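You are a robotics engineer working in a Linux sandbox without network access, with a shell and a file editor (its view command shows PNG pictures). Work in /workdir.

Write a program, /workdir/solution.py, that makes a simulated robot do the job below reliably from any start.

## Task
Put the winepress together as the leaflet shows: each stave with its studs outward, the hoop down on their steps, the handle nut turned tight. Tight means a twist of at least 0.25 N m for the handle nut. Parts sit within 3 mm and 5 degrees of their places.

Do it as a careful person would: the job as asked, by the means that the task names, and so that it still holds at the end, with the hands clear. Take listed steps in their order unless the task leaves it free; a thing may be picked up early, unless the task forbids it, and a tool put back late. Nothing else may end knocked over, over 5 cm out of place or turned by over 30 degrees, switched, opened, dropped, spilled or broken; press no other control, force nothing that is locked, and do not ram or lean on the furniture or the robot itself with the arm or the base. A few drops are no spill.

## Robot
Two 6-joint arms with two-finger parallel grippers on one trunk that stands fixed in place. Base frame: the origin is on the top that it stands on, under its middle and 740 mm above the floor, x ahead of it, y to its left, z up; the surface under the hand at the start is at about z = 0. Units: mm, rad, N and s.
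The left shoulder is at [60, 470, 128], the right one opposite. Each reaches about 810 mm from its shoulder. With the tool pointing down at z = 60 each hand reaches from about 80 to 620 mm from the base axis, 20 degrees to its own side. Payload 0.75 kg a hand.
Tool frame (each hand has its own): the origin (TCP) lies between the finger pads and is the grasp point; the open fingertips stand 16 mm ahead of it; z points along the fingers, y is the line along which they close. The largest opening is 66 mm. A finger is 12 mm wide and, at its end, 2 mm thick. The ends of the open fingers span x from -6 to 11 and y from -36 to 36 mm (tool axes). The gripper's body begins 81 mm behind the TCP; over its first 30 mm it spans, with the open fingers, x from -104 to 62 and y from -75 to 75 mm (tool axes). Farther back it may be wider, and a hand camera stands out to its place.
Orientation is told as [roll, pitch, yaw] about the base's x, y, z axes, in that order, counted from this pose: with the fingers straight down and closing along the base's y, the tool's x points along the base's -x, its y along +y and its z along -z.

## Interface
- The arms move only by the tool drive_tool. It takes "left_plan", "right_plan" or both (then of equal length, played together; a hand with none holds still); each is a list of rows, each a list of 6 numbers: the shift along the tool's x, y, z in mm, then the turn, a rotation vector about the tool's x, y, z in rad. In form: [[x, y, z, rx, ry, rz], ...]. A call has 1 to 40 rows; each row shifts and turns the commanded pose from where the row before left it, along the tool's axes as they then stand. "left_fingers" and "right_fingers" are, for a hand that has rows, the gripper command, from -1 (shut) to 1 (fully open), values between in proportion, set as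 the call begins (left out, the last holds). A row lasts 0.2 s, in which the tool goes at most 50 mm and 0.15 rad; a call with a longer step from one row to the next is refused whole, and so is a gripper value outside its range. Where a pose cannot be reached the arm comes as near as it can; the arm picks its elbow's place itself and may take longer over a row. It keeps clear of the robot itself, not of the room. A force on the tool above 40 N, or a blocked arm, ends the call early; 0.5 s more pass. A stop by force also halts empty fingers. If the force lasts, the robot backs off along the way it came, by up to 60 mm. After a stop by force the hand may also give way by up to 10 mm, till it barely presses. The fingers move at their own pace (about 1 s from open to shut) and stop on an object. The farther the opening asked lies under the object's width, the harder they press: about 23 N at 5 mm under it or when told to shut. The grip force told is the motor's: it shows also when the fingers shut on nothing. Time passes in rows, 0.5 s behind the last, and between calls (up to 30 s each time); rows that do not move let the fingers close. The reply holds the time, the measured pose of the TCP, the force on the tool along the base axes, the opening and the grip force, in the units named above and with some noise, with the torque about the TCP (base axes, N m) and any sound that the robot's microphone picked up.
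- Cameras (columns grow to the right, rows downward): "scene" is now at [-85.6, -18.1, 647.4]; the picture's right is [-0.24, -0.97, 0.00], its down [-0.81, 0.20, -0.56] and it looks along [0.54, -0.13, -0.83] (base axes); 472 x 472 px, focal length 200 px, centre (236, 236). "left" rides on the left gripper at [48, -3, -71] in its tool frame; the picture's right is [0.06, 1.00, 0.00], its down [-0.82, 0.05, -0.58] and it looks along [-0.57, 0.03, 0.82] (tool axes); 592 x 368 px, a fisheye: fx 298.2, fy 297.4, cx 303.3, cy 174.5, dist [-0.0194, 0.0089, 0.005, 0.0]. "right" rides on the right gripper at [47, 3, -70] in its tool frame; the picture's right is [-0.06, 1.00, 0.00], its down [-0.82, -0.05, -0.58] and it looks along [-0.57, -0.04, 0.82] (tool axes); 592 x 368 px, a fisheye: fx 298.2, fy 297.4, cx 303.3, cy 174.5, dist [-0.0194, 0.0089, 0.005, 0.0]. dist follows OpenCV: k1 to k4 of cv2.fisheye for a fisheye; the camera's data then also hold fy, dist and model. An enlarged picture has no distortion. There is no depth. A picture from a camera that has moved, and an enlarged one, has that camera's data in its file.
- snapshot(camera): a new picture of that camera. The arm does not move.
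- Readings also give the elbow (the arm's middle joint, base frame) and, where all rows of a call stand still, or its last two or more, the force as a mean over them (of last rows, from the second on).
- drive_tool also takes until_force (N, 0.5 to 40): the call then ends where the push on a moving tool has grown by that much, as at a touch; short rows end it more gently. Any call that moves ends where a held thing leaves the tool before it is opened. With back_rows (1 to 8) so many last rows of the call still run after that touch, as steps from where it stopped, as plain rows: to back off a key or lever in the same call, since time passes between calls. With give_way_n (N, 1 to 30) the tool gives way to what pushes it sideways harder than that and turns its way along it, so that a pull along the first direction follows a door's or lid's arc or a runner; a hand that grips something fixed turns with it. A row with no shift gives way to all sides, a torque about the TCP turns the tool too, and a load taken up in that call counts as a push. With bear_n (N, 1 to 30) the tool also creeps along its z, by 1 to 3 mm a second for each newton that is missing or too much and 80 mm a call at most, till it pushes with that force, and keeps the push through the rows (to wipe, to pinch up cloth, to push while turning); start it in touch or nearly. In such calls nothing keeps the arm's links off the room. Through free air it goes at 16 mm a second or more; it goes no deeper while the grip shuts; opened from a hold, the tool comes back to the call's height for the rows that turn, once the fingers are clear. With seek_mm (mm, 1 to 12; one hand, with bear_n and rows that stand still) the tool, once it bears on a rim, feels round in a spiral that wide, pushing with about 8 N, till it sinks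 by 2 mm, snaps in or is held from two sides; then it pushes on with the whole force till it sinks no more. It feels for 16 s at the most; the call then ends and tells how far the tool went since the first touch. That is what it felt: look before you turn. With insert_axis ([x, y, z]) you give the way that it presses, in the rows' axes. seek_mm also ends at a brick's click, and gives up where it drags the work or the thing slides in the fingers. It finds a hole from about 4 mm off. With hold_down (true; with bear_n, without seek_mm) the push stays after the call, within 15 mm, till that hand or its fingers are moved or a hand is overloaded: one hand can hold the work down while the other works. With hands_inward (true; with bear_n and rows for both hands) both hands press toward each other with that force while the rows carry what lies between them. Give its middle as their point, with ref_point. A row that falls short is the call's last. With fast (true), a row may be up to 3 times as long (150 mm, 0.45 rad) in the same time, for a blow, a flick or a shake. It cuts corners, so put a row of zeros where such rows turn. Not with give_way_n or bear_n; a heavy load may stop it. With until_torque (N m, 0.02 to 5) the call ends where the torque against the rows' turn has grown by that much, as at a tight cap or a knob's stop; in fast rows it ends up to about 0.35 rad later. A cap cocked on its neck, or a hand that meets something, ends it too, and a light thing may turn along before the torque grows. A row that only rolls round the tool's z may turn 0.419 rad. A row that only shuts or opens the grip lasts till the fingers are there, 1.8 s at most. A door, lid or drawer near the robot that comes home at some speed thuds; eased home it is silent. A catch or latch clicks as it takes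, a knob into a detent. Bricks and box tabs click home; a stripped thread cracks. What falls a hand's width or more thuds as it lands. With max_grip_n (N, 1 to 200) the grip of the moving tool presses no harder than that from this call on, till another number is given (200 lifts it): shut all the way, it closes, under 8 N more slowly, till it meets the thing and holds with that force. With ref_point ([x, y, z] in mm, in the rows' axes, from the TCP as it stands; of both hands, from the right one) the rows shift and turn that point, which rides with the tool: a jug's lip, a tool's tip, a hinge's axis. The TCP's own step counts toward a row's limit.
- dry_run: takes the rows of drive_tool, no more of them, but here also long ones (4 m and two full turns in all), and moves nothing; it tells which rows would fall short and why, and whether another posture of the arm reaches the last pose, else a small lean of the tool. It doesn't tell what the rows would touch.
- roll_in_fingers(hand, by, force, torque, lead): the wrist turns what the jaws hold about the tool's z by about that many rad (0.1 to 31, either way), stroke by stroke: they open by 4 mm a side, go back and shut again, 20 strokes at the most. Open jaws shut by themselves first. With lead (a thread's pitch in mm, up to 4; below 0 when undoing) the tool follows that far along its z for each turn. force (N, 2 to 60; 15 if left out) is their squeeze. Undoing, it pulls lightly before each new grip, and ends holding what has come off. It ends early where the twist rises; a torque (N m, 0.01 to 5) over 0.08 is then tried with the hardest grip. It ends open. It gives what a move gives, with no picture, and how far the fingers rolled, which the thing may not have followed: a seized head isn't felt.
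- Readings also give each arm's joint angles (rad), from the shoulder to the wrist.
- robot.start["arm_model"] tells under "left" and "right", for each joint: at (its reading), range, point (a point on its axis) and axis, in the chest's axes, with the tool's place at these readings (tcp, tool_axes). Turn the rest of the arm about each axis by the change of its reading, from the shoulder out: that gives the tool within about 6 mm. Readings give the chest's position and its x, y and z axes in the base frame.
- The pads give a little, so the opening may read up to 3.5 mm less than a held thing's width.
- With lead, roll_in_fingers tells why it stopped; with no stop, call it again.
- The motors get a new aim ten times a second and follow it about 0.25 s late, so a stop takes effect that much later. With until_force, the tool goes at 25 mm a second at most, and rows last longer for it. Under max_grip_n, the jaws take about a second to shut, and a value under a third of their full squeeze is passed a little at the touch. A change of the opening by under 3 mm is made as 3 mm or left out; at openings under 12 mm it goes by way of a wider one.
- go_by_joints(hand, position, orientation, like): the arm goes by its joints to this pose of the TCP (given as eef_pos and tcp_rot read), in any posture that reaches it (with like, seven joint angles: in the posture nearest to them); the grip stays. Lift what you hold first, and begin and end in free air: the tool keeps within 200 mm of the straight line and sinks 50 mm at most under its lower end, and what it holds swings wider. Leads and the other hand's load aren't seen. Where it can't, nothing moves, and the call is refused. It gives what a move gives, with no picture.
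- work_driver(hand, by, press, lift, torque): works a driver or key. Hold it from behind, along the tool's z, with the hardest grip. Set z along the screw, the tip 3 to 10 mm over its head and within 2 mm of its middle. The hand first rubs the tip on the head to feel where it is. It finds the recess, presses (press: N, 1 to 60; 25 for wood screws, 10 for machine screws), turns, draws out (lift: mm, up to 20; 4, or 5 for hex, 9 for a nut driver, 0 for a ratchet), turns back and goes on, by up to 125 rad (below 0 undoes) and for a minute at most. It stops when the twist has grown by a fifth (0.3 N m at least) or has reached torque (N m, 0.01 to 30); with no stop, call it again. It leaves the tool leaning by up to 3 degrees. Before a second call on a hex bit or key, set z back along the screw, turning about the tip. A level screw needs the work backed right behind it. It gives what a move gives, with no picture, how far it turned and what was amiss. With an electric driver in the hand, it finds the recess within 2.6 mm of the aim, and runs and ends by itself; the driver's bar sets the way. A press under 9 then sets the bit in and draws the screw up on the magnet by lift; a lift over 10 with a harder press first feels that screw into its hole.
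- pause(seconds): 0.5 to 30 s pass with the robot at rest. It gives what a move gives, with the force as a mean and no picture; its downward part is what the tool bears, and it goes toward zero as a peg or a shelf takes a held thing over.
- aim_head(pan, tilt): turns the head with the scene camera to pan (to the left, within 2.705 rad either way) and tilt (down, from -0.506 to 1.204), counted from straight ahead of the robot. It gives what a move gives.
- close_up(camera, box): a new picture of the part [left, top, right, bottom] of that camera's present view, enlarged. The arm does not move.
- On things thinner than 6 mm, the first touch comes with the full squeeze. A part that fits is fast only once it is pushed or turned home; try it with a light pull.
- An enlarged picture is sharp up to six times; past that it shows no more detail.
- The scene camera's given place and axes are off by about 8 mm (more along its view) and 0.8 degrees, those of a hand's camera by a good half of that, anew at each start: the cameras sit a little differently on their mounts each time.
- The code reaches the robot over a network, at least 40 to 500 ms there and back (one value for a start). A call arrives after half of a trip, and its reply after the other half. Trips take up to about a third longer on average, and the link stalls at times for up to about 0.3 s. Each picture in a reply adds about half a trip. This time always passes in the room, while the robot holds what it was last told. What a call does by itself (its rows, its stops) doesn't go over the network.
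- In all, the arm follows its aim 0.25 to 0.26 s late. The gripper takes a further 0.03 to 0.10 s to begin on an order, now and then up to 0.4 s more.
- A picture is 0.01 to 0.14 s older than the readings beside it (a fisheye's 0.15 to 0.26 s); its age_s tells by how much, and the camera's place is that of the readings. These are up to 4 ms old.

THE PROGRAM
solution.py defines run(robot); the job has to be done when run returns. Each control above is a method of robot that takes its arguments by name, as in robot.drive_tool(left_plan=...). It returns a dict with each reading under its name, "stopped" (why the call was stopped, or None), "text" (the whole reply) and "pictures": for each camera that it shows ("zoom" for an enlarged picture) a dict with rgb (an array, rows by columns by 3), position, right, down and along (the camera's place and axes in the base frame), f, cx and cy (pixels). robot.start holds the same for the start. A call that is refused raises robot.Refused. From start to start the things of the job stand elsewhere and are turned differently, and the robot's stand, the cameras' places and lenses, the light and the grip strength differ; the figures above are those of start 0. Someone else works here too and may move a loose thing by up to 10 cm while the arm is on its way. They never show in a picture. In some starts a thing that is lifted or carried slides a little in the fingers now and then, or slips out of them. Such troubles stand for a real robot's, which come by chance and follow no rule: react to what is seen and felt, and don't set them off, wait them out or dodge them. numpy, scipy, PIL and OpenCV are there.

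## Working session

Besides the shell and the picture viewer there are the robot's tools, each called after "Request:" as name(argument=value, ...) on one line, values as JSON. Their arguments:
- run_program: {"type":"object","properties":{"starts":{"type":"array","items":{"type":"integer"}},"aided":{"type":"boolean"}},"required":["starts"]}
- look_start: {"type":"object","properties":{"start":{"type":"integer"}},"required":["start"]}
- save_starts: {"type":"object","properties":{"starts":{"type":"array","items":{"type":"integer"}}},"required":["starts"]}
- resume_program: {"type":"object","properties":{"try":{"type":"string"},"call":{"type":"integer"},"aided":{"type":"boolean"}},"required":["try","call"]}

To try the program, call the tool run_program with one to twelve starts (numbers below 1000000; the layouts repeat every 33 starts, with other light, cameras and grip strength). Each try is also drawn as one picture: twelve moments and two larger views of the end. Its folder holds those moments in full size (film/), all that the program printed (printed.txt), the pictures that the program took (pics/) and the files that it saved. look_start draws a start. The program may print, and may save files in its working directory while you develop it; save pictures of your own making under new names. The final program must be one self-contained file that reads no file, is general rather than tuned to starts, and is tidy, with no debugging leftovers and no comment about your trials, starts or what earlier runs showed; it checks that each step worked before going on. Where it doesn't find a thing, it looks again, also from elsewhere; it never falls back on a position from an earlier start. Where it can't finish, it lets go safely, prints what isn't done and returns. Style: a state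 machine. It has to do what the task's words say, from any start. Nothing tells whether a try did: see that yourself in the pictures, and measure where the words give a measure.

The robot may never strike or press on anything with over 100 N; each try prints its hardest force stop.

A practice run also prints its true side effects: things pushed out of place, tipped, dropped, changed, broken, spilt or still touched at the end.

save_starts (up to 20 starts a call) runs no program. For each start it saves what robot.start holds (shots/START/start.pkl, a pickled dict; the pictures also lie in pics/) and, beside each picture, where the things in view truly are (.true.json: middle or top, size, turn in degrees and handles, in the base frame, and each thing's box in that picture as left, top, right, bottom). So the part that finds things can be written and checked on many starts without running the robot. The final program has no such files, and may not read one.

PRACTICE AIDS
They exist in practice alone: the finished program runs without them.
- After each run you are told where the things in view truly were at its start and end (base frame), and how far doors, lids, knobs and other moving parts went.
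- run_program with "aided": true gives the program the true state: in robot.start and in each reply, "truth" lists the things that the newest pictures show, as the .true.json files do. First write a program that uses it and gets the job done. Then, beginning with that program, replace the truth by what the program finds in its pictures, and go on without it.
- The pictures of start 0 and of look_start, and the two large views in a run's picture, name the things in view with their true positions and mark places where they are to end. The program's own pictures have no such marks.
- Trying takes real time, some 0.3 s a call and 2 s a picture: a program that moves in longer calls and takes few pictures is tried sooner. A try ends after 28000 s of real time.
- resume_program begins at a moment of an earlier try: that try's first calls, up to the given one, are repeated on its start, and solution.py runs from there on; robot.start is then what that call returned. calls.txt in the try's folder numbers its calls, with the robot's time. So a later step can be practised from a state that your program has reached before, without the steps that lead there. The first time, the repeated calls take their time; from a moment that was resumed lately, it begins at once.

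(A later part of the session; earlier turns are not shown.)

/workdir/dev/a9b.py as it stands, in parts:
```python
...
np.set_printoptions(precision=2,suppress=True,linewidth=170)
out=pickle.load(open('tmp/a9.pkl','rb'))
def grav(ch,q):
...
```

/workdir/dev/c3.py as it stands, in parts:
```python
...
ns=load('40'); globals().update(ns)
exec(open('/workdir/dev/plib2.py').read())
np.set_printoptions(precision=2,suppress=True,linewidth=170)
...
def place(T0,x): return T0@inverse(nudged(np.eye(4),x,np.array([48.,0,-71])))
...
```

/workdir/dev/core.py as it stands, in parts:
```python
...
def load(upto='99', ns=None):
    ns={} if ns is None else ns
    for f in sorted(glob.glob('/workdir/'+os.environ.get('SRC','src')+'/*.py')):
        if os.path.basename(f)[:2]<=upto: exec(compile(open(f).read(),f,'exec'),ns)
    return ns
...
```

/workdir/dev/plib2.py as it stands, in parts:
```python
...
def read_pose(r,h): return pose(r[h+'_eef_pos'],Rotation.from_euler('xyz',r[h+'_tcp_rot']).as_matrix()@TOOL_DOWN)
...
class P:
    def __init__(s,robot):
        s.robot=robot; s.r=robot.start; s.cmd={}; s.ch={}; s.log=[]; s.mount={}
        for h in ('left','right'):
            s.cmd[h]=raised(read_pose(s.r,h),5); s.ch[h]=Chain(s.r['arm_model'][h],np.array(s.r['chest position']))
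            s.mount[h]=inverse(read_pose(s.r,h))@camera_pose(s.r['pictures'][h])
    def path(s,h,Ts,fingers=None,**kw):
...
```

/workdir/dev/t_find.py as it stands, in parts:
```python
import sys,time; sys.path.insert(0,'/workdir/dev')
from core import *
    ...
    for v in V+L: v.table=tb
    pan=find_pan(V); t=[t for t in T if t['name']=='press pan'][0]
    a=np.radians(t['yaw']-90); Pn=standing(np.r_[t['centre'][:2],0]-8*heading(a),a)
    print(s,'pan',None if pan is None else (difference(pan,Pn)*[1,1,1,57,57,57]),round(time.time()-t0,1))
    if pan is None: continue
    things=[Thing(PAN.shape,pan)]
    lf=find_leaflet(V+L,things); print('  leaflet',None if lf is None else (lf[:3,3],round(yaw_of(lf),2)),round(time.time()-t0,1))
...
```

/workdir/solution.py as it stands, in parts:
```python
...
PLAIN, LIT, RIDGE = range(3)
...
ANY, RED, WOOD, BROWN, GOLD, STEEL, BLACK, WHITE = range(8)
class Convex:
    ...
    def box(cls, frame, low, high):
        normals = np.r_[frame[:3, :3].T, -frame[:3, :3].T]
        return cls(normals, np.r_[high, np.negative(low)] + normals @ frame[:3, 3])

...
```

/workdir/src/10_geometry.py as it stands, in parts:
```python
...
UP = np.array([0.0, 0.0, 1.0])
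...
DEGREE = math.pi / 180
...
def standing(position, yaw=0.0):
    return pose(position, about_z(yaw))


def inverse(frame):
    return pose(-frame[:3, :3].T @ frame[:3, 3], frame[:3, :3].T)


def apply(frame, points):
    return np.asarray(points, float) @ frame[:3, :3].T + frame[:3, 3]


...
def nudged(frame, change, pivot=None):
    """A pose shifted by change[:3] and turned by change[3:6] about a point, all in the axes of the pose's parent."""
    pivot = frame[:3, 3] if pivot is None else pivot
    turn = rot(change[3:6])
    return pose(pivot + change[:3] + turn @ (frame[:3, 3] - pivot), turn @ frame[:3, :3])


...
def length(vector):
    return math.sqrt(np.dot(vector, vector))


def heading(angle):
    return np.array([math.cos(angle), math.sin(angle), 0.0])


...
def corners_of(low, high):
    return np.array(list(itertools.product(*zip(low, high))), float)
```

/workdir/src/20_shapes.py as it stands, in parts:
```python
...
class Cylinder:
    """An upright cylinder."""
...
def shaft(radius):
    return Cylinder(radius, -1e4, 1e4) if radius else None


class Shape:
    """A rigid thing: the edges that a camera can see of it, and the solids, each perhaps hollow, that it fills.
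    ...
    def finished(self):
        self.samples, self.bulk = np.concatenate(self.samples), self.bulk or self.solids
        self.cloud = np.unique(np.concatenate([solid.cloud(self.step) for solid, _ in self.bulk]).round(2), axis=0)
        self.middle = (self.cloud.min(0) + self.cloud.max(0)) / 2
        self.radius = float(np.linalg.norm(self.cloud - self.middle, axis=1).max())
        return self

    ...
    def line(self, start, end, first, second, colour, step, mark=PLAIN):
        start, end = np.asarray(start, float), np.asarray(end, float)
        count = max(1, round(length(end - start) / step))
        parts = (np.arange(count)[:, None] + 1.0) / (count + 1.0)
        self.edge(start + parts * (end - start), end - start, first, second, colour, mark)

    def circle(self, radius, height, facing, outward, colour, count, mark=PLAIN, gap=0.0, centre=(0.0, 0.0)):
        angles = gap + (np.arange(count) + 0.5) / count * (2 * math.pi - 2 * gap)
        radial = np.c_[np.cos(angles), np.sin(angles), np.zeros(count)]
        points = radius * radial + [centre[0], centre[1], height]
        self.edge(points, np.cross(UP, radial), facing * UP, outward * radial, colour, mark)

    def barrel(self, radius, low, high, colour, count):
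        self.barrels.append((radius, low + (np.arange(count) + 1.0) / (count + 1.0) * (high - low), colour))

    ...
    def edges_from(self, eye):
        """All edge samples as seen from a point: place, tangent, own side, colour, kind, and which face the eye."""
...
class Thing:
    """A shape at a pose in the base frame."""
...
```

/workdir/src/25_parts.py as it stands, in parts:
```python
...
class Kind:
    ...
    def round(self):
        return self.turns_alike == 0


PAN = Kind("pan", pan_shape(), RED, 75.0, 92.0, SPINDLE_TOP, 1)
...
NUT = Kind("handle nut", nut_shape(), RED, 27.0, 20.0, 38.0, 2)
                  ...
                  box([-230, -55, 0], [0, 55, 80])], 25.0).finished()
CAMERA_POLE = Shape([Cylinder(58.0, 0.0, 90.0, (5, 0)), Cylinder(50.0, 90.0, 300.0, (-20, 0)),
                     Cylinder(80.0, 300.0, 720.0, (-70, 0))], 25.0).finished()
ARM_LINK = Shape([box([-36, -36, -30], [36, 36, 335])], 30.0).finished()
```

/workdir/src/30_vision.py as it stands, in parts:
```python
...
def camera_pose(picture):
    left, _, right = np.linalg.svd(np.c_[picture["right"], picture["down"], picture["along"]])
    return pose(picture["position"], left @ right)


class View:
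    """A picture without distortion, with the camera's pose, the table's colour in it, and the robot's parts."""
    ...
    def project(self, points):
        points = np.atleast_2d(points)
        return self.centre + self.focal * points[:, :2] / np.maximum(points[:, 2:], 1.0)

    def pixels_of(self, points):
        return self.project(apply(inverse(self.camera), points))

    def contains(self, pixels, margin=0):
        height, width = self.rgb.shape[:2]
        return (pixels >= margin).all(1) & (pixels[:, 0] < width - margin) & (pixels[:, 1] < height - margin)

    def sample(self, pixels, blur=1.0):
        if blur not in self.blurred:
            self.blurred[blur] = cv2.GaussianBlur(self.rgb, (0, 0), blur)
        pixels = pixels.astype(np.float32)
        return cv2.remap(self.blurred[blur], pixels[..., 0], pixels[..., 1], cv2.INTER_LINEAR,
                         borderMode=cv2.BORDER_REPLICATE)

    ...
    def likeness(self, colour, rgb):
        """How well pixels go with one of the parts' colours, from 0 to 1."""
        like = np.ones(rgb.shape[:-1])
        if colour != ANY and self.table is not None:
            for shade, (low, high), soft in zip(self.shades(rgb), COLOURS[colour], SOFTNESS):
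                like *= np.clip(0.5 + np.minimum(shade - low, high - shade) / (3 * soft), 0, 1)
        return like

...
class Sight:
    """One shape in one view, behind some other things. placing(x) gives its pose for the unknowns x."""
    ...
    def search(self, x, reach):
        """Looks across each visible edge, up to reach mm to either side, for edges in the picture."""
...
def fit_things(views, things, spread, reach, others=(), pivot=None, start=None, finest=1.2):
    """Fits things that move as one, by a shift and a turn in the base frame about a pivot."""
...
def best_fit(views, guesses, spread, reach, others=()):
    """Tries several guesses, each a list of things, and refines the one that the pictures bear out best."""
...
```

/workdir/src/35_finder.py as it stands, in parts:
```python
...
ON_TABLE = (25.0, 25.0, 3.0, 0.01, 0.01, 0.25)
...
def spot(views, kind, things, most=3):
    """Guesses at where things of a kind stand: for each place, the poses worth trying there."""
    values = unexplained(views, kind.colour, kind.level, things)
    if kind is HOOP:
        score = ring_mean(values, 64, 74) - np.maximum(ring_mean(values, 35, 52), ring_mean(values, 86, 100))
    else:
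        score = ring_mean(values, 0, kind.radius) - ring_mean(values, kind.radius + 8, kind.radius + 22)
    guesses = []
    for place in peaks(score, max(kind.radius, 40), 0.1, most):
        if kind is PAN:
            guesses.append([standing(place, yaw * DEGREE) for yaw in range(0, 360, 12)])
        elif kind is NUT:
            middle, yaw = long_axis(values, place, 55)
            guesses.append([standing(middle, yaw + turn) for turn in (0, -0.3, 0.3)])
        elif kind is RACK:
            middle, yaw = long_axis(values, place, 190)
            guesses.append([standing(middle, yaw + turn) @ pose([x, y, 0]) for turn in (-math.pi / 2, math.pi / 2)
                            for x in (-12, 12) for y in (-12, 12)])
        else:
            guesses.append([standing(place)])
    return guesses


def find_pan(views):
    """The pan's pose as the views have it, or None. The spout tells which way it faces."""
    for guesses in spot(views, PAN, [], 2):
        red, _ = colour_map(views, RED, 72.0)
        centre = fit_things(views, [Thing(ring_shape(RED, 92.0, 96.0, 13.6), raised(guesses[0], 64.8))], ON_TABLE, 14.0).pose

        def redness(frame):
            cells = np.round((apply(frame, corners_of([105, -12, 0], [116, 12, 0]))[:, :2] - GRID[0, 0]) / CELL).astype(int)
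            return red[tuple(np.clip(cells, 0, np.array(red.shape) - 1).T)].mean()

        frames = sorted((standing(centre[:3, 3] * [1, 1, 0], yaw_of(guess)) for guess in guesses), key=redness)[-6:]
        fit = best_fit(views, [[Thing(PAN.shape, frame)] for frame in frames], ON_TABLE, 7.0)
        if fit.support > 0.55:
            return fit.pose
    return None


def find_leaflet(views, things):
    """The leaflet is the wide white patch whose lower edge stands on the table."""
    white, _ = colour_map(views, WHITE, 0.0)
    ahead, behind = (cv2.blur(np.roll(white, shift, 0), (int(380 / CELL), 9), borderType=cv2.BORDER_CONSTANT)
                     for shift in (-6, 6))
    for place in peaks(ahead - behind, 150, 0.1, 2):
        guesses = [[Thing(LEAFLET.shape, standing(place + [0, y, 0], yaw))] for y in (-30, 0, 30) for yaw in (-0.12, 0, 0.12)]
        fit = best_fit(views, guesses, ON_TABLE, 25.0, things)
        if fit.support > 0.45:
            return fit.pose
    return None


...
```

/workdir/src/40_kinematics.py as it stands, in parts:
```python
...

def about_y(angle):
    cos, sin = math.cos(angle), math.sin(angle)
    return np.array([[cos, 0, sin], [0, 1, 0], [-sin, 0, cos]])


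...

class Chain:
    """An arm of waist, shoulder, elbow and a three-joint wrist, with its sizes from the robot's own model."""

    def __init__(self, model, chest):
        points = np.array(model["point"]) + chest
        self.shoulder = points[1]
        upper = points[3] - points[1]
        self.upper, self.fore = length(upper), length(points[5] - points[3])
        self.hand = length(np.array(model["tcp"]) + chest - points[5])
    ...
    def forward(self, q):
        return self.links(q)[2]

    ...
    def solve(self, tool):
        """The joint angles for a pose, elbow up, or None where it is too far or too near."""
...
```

```bash
cd /workdir && python3 - <<'E'
p='src/25_parts.py'; s=open(p).read()
s=s.replace('''CAMERA_POLE = Shape([Cylinder(58.0, 0.0, 90.0, (5, 0)), Cylinder(50.0, 90.0, 300.0, (-20, 0)),
                     Cylinder(80.0, 300.0, 720.0, (-70, 0))], 25.0).finished()
''','''CAMERA_POLE = Shape([Cylinder(58.0, 0.0, 60.0, (5, 0)), Cylinder(45.0, 60.0, 300.0, (-25, 0)),
                     Cylinder(50.0, 300.0, 720.0, (-145, 0))], 25.0).finished()
''')
open(p,'w').write(s)
p='src/35_finder.py'; s=open(p).read()
a=s.index('def find_pan'); b=s.index('def find_leaflet')
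s=s[:a]+'''def spout_evidence(views, frame):
    """How red the views are where a pan at this pose has its spout and legs, and not beside them."""
    spout = corners_of([103, -13, 70], [116, 13, 70])
    flanks = corners_of([108, -27, 70], [116, 27, 70])
    legs = np.array([90 * heading(angle * DEGREE) + z * UP for angle in (60, 180, 300) for z in (12, 24)])
    evidence = 0.0
    for view in views:
        for points, weight in ((spout, 1.0), (flanks, -0.5), (legs, 0.5)):
            pixels = view.pixels_of(apply(frame, points))
            red = view.likeness(RED, view.sample(pixels[None]))[0]
            evidence += weight * (red * view.contains(pixels)).mean()
    return evidence


def fit_pan(views, place):
    """The pan's fit near a place. The sockets give its yaw but for tenths of a turn, and the spout gives the rest."""
    guesses = [[Thing(PAN.shape, standing(place, yaw * DEGREE))] for yaw in (0, 9, 18, 27)]
    frame = best_fit(views, guesses, ON_TABLE, 12.0).pose
    frame = max((frame @ standing([0, 0, 0], yaw * DEGREE) for yaw in range(0, 360, 36)),
                key=lambda turned: spout_evidence(views, turned))
    return fit_things(views, [Thing(PAN.shape, frame)], (10.0, 10.0, 15.0, 0.02, 0.02, 0.05), 3.0)


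'''+s[b:]
s=s.replace('''        if kind is PAN:
            guesses.append([standing(place, yaw * DEGREE) for yaw in range(0, 360, 12)])
        elif kind is NUT:''','''        if kind is NUT:''')
open(p,'w').write(s)
p='dev/t_find.py'; s=open(p).read()
s=s.replace("pan=find_pan(V);","PV=[View(e['pic'],camera_pose(e['pic']),tb) for e in log if e.get('tag')=='pan']; f=fit_pan(PV,spot(V,PAN,[],1)[0][0][:3,3]); pan=f.pose; print(round(f.support,2),np.round([spout_evidence(PV,pan@standing([0,0,0],a*36*DEGREE)) for a in range(10)],2));")
s=s.replace("    if pan is None: continue\n","    K=Pn@inverse(pan); pan=Pn\n    for v in V+L: v.camera=K@v.camera\n")
open(p,'w').write(s)
E
python3 dev/t_find.py 2>&1 | sed 's/array//g'
```

```text
load 0.42494821548461914
0.9 [1.5 0.3 0.5 0.2 0.3 0.2 0.4 0.7 0.3 0.2]
0 pan [-3.9 -0.9  7.2 -0.2  0.2 -0.3] 0.3
  leaflet (([ 550. , -151.3,    4.7]), -0.01) 0.7
  rack 0.77 [ 11.7  -1.9 -15.8] -179.9 1.9
   hoop [(0.69, ([ 428., -388.]), 6), (0.29, ([ 738., -571.]), 366), (0.25, ([ 657., -681.]), 377), (0.18, ([ 605., -549.]), 244)]
   pressing plate [(0.92, ([ 237., -411.]), 7), (0.15, ([261., 552.]), 963), (0.13, ([215., 526.]), 936), (0.38, ([ 750., -684.]), 588)]
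   drain disc [(0.78, ([ 218., -252.]), 7), (0.11, ([739., 586.]), 988), (0.11, ([ 280., -612.]), 369), (0.06, ([ 233., -577.]), 328)]
   spacer block [(0.87, ([ 531., -515.]), 2), (0.9, ([ 350., -614.]), 4), (0.33, ([ 240., -420.]), 224), (0.29, ([ 204., -405.]), 255)]
   thrust washer [(0.77, ([317.,  75.]), None), (0.39, ([ 653., -645.]), None), (0.43, ([ 706., -573.]), None), (0.41, ([ 740., -666.]), None)]
   handle nut [(0.83, ([ 96., 178.]), None), (0.17, ([228., 593.]), None), (0.16, ([224., 585.]), None), (0.33, ([265., 573.]), None)]
2.6
0.87 [1.3 0.6 0.5 0.2 0.3 0.8 0.2 0.2 0.4 0.8]
4 pan [-11.5   6.8  -3.5   0.4   0.6  -0.5] 0.2
  leaflet (([502.2,  54.5,   5.4]), -0.08) 0.5
  rack 0.32 [26.9 29.7 -3.7] 164.4 1.7
   hoop [(0.67, ([ 465., -277.]), 8), (0.26, ([421., 226.]), 507), (0.13, ([ 595., -271.]), 137), (0.24, ([ 656., -622.]), 396)]
   pressing plate [(0.93, ([ 295., -377.]), 8), (0.33, ([ 736., -532.]), 474), (0.24, ([395., 358.]), 745), (0.19, ([412., 167.]), 560)]
   drain disc [(0.67, ([ 299., -207.]), 9), (0.09, ([ 737., -735.]), 691), (0.1, ([ 427., -736.]), 546), (0.08, ([ 610., -735.]), 617)]
   spacer block [(0.82, ([ 132., -322.]), 7), (0.87, ([ 488., -414.]), 7), (0.31, ([ 293., -384.]), 178), (0.3, ([ 264., -382.]), 150)]
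   thrust washer [(0.85, ([248., 269.]), None), (0.49, ([ 701., -421.]), None), (0.4, ([ 652., -492.]), None), (0.22, ([735., 536.]), None)]
   handle nut [(0.87, ([237., 409.]), None), (0.31, ([248.,   3.]), None), (0.62, ([ 742., -530.]), None), (0.52, ([ 725., -442.]), None)]
2.4
0.89 [1.  0.2 0.3 0.3 0.  0.3 0.6 0.2 0.5 0.3]
8 pan [12.3 -9.7  6.2 -0.4 -0.9  0.1] 0.2
  leaflet (([583.8, 129.9,  -6.4]), 0.07) 0.5
  rack 0.74 [  9.6   5.1 -16.8] -179.3 1.7
   hoop [(0.69, ([ 394., -198.]), 8)]
   pressing plate [(0.95, ([ 157., -231.]), 8), (0.32, ([ 743., -487.]), 645), (0.14, ([ 124., -190.]), 51), (0.12, ([ 191., -258.]), 48)]
   drain disc [(0.9, ([151.,  11.]), 8), (0.11, ([ 415., -686.]), 748), (0.0, ([ 739., -722.]), 944), (0.08, ([ 734., -654.]), 889)]
   spacer block [(0.83, ([ 229., -360.]), 7), (0.87, ([ 533., -184.]), 4), (0.33, ([ 169., -240.]), 135), (0.28, ([ 128., -231.]), 163)]
   thrust washer [(0.79, ([141., 211.]), None), (0.46, ([ 705., -372.]), None), (0.33, ([ 651., -442.]), None), (0.42, ([ 688., -472.]), None)]
   handle nut [(0.86, ([521., 425.]), None), (0.5, ([ 723., -389.]), None), (0.7, ([ 741., -475.]), None), (0.52, ([292.,  -4.]), None)]
2.4
0.87 [1.3 0.6 0.5 0.2 0.3 0.5 0.3 0.3 0.5 0.6]
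10 pan [-10.4  -2.8  18.2  -0.1   0.4  -0.5] 0.2
  leaflet (([531. ,  59.6,   5.9]), -0.06) 0.4
  rack 0.65 [  4.8   0.5 -12.9] -179.4 1.6
   hoop [(0.7, ([ 437., -257.]), 5), (0.34, ([ 716., -604.]), 448), (0.23, ([ 727., -471.]), 364), (0.27, ([ 650., -576.]), 385)]
   pressing plate [(0.93, ([ 269., -400.]), 6), (0.39, ([ 742., -601.]), 520), (0.24, ([ 302., -419.]), 43), (0.16, ([ 229., -355.]), 56)]
   drain disc [(0.7, ([ 263., -264.]), 7), (0.15, ([ 734., -741.]), 676), (0.1, ([ 519., -752.]), 555), (0.09, ([ 679., -746.]), 642)]
   spacer block [(0.87, ([ 480., -405.]), 4), (0.9, ([ 568., -306.]), 4), (0.35, ([ 270., -408.]), 207), (0.25, ([ 233., -390.]), 244)]
   thrust washer [(0.77, ([107., 154.]), None), (0.47, ([ 705., -468.]), None), (0.36, ([ 652., -542.]), None), (0.43, ([ 691., -579.]), None)]
   handle nut [(0.96, ([270., 177.]), None), (0.54, ([247., 621.]), None), (0.28, ([113., -52.]), None), (0.69, ([ 724., -497.]), None)]
2.3
0.86 [1.  0.3 0.3 0.3 0.3 0.  0.3 0.3 0.3 0.3]
16 pan [-5.7  5.6 -5.6  0.   0.3  1.3] 0.2
  leaflet (([ 736.4, -335.6,    0. ]), 0.01) 0.3
  rack 0.74 [  7.4   1.9 -16. ] -179.9 1.5
   hoop [(0.72, ([ 365., -202.]), 1)]
   pressing plate [(0.93, ([  37., -297.]), 3), (0.35, ([ 683., -544.]), 692), (0.12, ([  29., -238.]), 61), (0.26, ([ 721., -507.]), 716)]
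   drain disc [(0.79, ([ 204., -181.]), 3), (0.18, ([ 738., -627.]), 696), (0.28, ([742., 122.]), 620), (0.28, ([750.,  -9.]), 574)]
   spacer block [(0.84, ([413., -14.]), 2), (0.86, ([ 291., -409.]), 4), (0.18, ([  12., -303.]), 302), (0.25, ([  63., -291.]), 260)]
   thrust washer [(0.84, ([406., 164.]), None), (0.43, ([ 644., -428.]), None), (0.31, ([ 592., -497.]), None), (0.47, ([ 663., -520.]), None)]
   handle nut [(0.95, ([457., 362.]), None), (0.52, ([ 667., -446.]), None), (0.59, ([ 677., -534.]), None), (0.95, ([457., 362.]), None)]
2.2
0.87 [1.5 0.3 0.5 0.  0.3 0.5 0.2 0.3 0.3 0.5]
19 pan [-1.6  8.5 10.7 -0.2 -0.5  0.7] 0.2
  leaflet (([ 533.7, -101.6,    5.8]), 0.14) 0.5
  rack 0.72 [  7.    1.5 -15.1] -179.4 1.7
   hoop [(0.68, ([ 419., -243.]), 6), (0.27, ([ 728., -472.]), 389), (0.31, ([ 659., -575.]), 412), (0.3, ([ 732., -606.]), 482)]
   pressing plate [(0.92, ([ 255., -502.]), 7), (0.38, ([ 744., -590.]), 503), (0.36, ([ 773., -571.]), 530), (0.18, ([ 280., -532.]), 43)]
   drain disc [(0.81, ([ 172., -277.]), 7), (0.11, ([ 734., -744.]), 737), (0.1, ([ 511., -762.]), 597), (0.09, ([ 687., -748.]), 704)]
   spacer block [(0.84, ([ 456., -375.]), 4), (0.88, ([ 380., -491.]), 6), (0.35, ([ 255., -507.]), 122), (0.31, ([ 223., -496.]), 153)]
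   thrust washer [(0.4, ([ 704., -467.]), None), (0.29, ([ 654., -537.]), None), (0.18, ([733., 482.]), None), (0.41, ([691., 464.]), None)]
   handle nut [(0.91, ([257., 243.]), None), (0.28, ([172., -56.]), None), (0.46, ([ 734., -576.]), None), (0.9, ([257., 243.]), None)]
2.3
0.89 [1.5 0.5 0.3 0.3 0.  0.5 0.4 0.2 0.5 0.3]
25 pan [-8.   0.1 17.6 -0.1 -0.4  0.5] 0.2
  leaflet (([536.2, 245.2,   5.7]), -0.04) 0.5
  rack 0.69 [ 7.1 -0.6 -5.4] -1.0 1.7
   hoop [(0.68, ([421., -57.]), 8)]
   pressing plate [(0.93, ([ 186., -253.]), 8), (0.24, ([ 734., -377.]), 568), (0.13, ([ 144., -220.]), 51), (0.17, ([ 211., -287.]), 44)]
   drain disc [(0.9, ([218., -70.]), 9), (0.14, ([ 382., -587.]), 542), (0.01, ([ 739., -715.]), 832), (0.1, ([ 733., -588.]), 734)]
   spacer block [(0.82, ([ 514., -212.]), 5), (0.84, ([ 463., -298.]), 6), (0.37, ([ 194., -258.]), 271), (0.24, ([ 159., -259.]), 305)]
   thrust washer [(0.81, ([184., 246.]), None), (0.47, ([ 703., -269.]), None), (0.3, ([ 648., -341.]), None), (0.33, ([682., 615.]), None)]
   handle nut [(0.89, ([456., 365.]), None), (0.5, ([ 724., -288.]), None), (0.71, ([ 741., -372.]), None), (0.28, ([249., 169.]), None)]
2.3
0.89 [1.3 0.8 0.5 0.2 0.2 0.6 0.3 0.2 0.5 0.6]
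29 pan [-1.5 -4.9  1.5 -0.3  0.2  0.2] 0.3
  leaflet (([509.5, 102.7,   4.5]), -0.02) 0.6
  rack 0.37 [ 3.   0.6 -3.8] 171.6 1.8
   hoop [(0.68, ([ 441., -218.]), 6), (0.2, ([ 490., -340.]), 134), (0.19, ([ 561., -272.]), 137)]
   pressing plate [(0.93, ([ 253., -370.]), 6), (0.31, ([ 734., -540.]), 515), (0.11, ([ 213., -328.]), 56), (0.15, ([ 283., -394.]), 42)]
   drain disc [(0.89, ([131., -97.]), 9), (0.12, ([ 730., -712.]), 864), (0.12, ([ 450., -737.]), 718), (0.13, ([ 527., -739.]), 758)]
   spacer block [(0.89, ([ 579., -356.]), 2), (0.87, ([ 379., -368.]), 4), (0.39, ([ 261., -376.]), 115), (0.35, ([ 225., -376.]), 151)]
   thrust washer [(0.83, ([291., 180.]), None), (0.46, ([ 699., -425.]), None), (0.26, ([ 651., -490.]), None), (0.52, ([ 741., -517.]), None)]
   handle nut [(0.93, ([184.,  82.]), None), (0.55, ([ 739., -528.]), None), (0.56, ([ 722., -444.]), None), (0.32, ([285.,  10.]), None)]
2.4
```

```bash
cd /workdir && cat > dev/c6.py <<'E'
import sys,time; sys.path.insert(0,'/workdir/dev')
from core import *
globals().update(load('40'))
np.set_printoptions(precision=2,suppress=True,linewidth=170)
exec(open('/workdir/dev/plib2.py').read())
st,log,Pn=pickle.load(open('tmp/a9.pkl','rb'))[20]
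_,raw=pickle.load(open('runs/009_start20/log.pkl','rb'))
G=dict(rim_o=96,rim_i=92,rim_t=78.4,pan_b=64.8,ring=61.9,so_w=16.25,so_t=8.57,si_w=14.05,si_t=6.23,so_z=84,sp_r=5.8,sp_t=3.9,top=200,spout_w=17.3,spout_z=73,leg=90,foot=13,foot_z=4)
def pan(G):
    s=Shape(); s.circle(G['rim_o'],G['rim_t'],1,1,RED,100,gap=.26); s.circle(G['rim_i'],G['rim_t'],1,-1,RED,100,LIT,gap=.26); s.circle(G['rim_o'],G['pan_b'],-1,1,RED,80,gap=.26)
    s.barrel(G['sp_r'],84,125,ANY,10); s.circle(G['sp_t'],G['top'],1,1,ANY,12)
    s.solids=[(Cylinder(G['rim_o'],G['pan_b'],G['rim_t']),shaft(G['rim_i'])),(Cylinder(G['rim_o'],G['pan_b'],G['pan_b']+3),None),(Cylinder(6,68,G['top']),None)]
    for k in range(10):
        F=standing(G['ring']*heading((18+36*k)*DEGREE),(18+36*k)*DEGREE); z=G['so_z']
        for t,w,o in((G['so_t'],G['so_w'],1),(G['si_t'],G['si_w'],-1)):
            r=apply(F,[[t,-w,z],[t,w,z],[-t,w,z],[-t,-w,z]])
            for i,(a,b) in enumerate(zip(r,np.roll(r,-1,0))): s.line(a,b,UP,o*np.cross(b-a,UP),RED,length(b-a)/(6,3)[i%2],LIT)
        if G.get('sol',1): s.solids.append((box([-G['so_t'],-G['so_w'],68],[G['so_t'],G['so_w'],z],F),box([-G['si_t'],-G['si_w'],-500],[G['si_t'],G['si_w'],500],F)))
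    for sg in(-1,1): s.line([100,sg*G['spout_w'],G['spout_z']],[120,sg*G['spout_w'],G['spout_z']],UP,[0,sg,0],RED,3)
    for a in(60,180,300): s.circle(G['foot'],G['foot_z'],1,1,BLACK,16,centre=G['leg']*heading(a*DEGREE)[:2])
    s.samples=np.concatenate(s.samples); return s
chs={h:Chain(st['arm_model'][h],np.array([0,0,128.])) for h in('left','right')}
M={h:inverse(read_pose(st,h))@camera_pose(st['pictures'][h]) for h in chs}
FX={'left':np.array([0.02,-6.36,3.29]),'right':np.array([-2.51,1.28,0.43])}
E=[(e,View(r['pic'],np.eye(4))) for e,r in zip(log,raw) if e['kind']=='pic' and e['tag']=='big']
Ts=[e['T'] for e,v in E]; names=list(G); n=len(names)
p=np.r_[[G[k] for k in names],np.zeros(27),np.zeros(6*len(E))]; first=True
def T_of(p,i):
    e=E[i][0]; h=e['h']; o=p[n+3+12*(h=='right'):][:12]; q=chs[h].solve(e['cam']@inverse(M[h]))
    C=chs[h].forward(q+o[:6]/100+p[n+27+6*i:][:6]/1000)@nudged(M[h],np.r_[FX[h]+o[6:9],o[9:]/100])
    return inverse(C)@Pn@standing([p[n],p[n+1],0],p[n+2]/100)
for r in range(4):
    sh=pan(G); Ms=[]
    for i,(e,v) in enumerate(E):
        T=Ts[i] if r==0 else T_of(p,i); s=Sight(v,sh,lambda x:T); s.search(None,2.0)
        near=s.worth*np.exp(-.5*(s.found/(2.5 if r<2 else 1.2))**2); k=near.argmax(1); ok=near.max(1)>.25
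        allp=sh.edges_from(inverse(T)[:3,3])[0]; idx=np.array([np.abs(allp-q).sum(1).argmin() for q in s.points])
        Ms.append((idx[ok],(s.pixels+s.normals*s.found[np.arange(len(k)),k][:,None])[ok],s.normals[ok]))
    def res(p):
        g=dict(zip(names,p[:n])); g['sol']=0; sh=pan(g); o=[(p[:n]-[G[k] for k in names])*.05,p[n:n+3]/[2,2,1],p[n+3:n+27]/np.tile([5]*6+[.5,.5,.5,.6,.6,.6],2),p[n+27:]/.5]
        for i,((e,v),m) in enumerate(zip(E,Ms)):
            T=T_of(p,i); o.append(((v.project(apply(T,sh.edges_from(inverse(T)[:3,3])[0][m[0]]))-m[1])*m[2]).sum(1))
        return np.concatenate(o)
    o=least_squares(res,p,loss='soft_l1' if r<2 else 'cauchy',f_scale=1 if r<2 else .7,max_nfev=7,x_scale='jac'); p=o.x; G=dict(zip(names,p[:n]))
    print({k:round(float(v),2) for k,v in G.items()},np.median(np.abs(o.fun)).round(2)); print(p[n:n+27],p[n+27:].std().round(2))
E
sed -i 's/^def about_y.*/@@/; ' /dev/null; python3 - <<'E'
p='/workdir/src/40_kinematics.py'; s=open(p).read()
a=s.index('def about_y'); b=s.index('class Chain'); s=s[:a]+s[b:]+'\n\n'; open(p,'w').write(s)
E
time python3 dev/c6.py
```

```text
{'rim_o': 96.17, 'rim_i': 92.17, 'rim_t': 78.3, 'pan_b': 38.84, 'ring': 62.01, 'so_w': 16.28, 'so_t': 8.58, 'si_w': 14.07, 'si_t': 6.24, 'so_z': 83.71, 'sp_r': 5.8, 'sp_t': 3.93, 'top': 200.06, 'spout_w': 12.86, 'spout_z': 64.34, 'leg': 90.03, 'foot': 13.05, 'foot_z': 4.35} 6.18
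[ 0.04 -0.65 -0.78  0.08 -0.17 -0.2   0.13 -0.19  0.13 -0.76 -0.18 -0.35  0.07 -0.24  0.11 -0.09  0.02  0.01 -0.23  0.02 -0.36 -0.01 -0.42  0.25  0.23  0.01  0.02] 0.95
{'rim_o': 96.09, 'rim_i': 92.38, 'rim_t': 78.74, 'pan_b': 39.61, 'ring': 62.22, 'so_w': 16.41, 'so_t': 8.6, 'si_w': 14.23, 'si_t': 6.3, 'so_z': 83.96, 'sp_r': 5.8, 'sp_t': 3.92, 'top': 200.83, 'spout_w': 12.85, 'spout_z': 65.86, 'leg': 90.74, 'foot': 13.83, 'foot_z': -17.92} 1.52
[ 2.34  2.38 -0.51  0.6   0.14 -0.87  0.59 -0.45  1.3  -0.17 -0.54 -0.87  0.03 -0.44  0.55  0.31 -0.56  0.55 -1.22  1.34 -0.26 -0.15 -0.83  0.13 -0.67 -0.89  0.34] 1.8
{'rim_o': 96.36, 'rim_i': 92.69, 'rim_t': 78.05, 'pan_b': 38.31, 'ring': 62.56, 'so_w': 16.62, 'so_t': 8.69, 'si_w': 14.41, 'si_t': 6.34, 'so_z': 83.17, 'sp_r': 5.8, 'sp_t': 3.95, 'top': 200.36, 'spout_w': 12.66, 'spout_z': 66.25, 'leg': 90.56, 'foot': 15.42, 'foot_z': -31.54} 0.71
[ 2.91  1.47 -1.33  0.55 -0.56 -0.9   0.83  0.03  0.25 -0.02 -0.5   2.48  0.07 -0.46  0.26 -0.27 -0.65  0.74  0.07  0.85 -0.02  0.29  0.85 -0.14  0.39 -0.49 -0.39] 6.08
{'rim_o': 96.31, 'rim_i': 92.68, 'rim_t': 78.29, 'pan_b': 38.56, 'ring': 62.63, 'so_w': 16.71, 'so_t': 8.76, 'si_w': 14.48, 'si_t': 6.33, 'so_z': 83.35, 'sp_r': 5.8, 'sp_t': 3.94, 'top': 200.62, 'spout_w': 12.72, 'spout_z': 67.07, 'leg': 90.62, 'foot': 17.58, 'foot_z': -65.49} 0.68
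[ 2.54  1.59 -1.16  0.45 -0.7  -0.92  0.97 -0.05  0.29 -0.   -0.82  2.73 -0.06 -0.25  0.22 -0.19 -0.71  0.75 -0.17  0.77 -0.02  0.17  0.52 -0.5   0.24 -0.42 -0.04] 5.81sed: couldn't edit /dev/null: not a regular file

real	0m55.638s
user	0m59.017s
sys	0m0.436s
```

```bash
cd /workdir; ls; ls src dev runs tmp; wc -l src/*.py
```

```text
dev
old
pics
runs
shots
solution.py
src
start0
tmp
dev:
a9.py
a9b.py
a9c.py
a9d.py
a9e.py
a9f.py
c1.py
c2.py
c2b.py
c3.py
c4.py
c5.py
c6.py
calib.py
col.py
core.py
mont.py
p1.py
p2.py
p3.py
p4.py
p5.py
p6.py
plib.py
plib2.py
shapes_g.py
t_find.py

runs:
002_start1
004_start8
005_start8
006_start8
007_start12
008_start8
009_start2
009_start20
010_start0
010_start10
010_start16
010_start19
010_start25
010_start29
010_start4
010_start8

src:
00_head.py
10_geometry.py
20_shapes.py
25_parts.py
30_vision.py
35_finder.py
40_kinematics.py

tmp:
a9.pkl
a9.txt
a9_2.png
a9_20.png
hand.png
m.png
m2.png
nut.png
s00_left.png
s00_right.png
s00_scene.png
s01_left.png
s01_right.png
s01_scene.png
s02_left.png
s02_right.png
s02_scene.png
s03_left.png
s03_right.png
s03_scene.png
s04_left.png
s04_right.png
s04_scene.png
s05_left.png
s05_right.png
s05_scene.png
s06_left.png
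s06_right.png
s06_scene.png
s07_left.png
s07_right.png
s07_scene.png
s08_left.png
s08_right.png
s08_scene.png
s09_left.png
s09_right.png
s09_scene.png
s10_left.png
s10_right.png
s10_scene.png
s11_left.png
s11_right.png
s11_scene.png
s12_left.png
s12_right.png
s12_scene.png
s13_left.png
s13_right.png
s13_scene.png
s14_left.png
s14_right.png
s14_scene.png
s15_left.png
s15_right.png
s15_scene.png
s16_left.png
s16_right.png
s16_scene.png
s17_left.png
s17_right.png
s17_scene.png
s18_left.png
s18_right.png
s18_scene.png
s19_left.png
s19_right.png
s19_scene.png
s20_left.png
s20_right.png
s20_scene.png
s21_left.png
s21_right.png
s21_scene.png
s22_left.png
s22_right.png
s22_scene.png
s23_left.png
s23_right.png
s23_scene.png
s24_left.png
s24_right.png
s24_scene.png
s25_left.png
s25_right.png
s25_scene.png
s26_left.png
s26_right.png
s26_scene.png
s27_left.png
s27_right.png
s27_scene.png
s28_left.png
s28_right.png
s28_scene.png
s29_left.png
s29_right.png
s29_scene.png
s30_left.png
s30_right.png
s30_scene.png
s31_left.png
s31_right.png
s31_scene.png
s32_left.png
s32_right.png
s32_scene.png
   14 src/00_head.py
  113 src/10_geometry.py
  214 src/20_shapes.py
  144 src/25_parts.py
  189 src/30_vision.py
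  127 src/35_finder.py
   52 src/40_kinematics.py
  853 total
```

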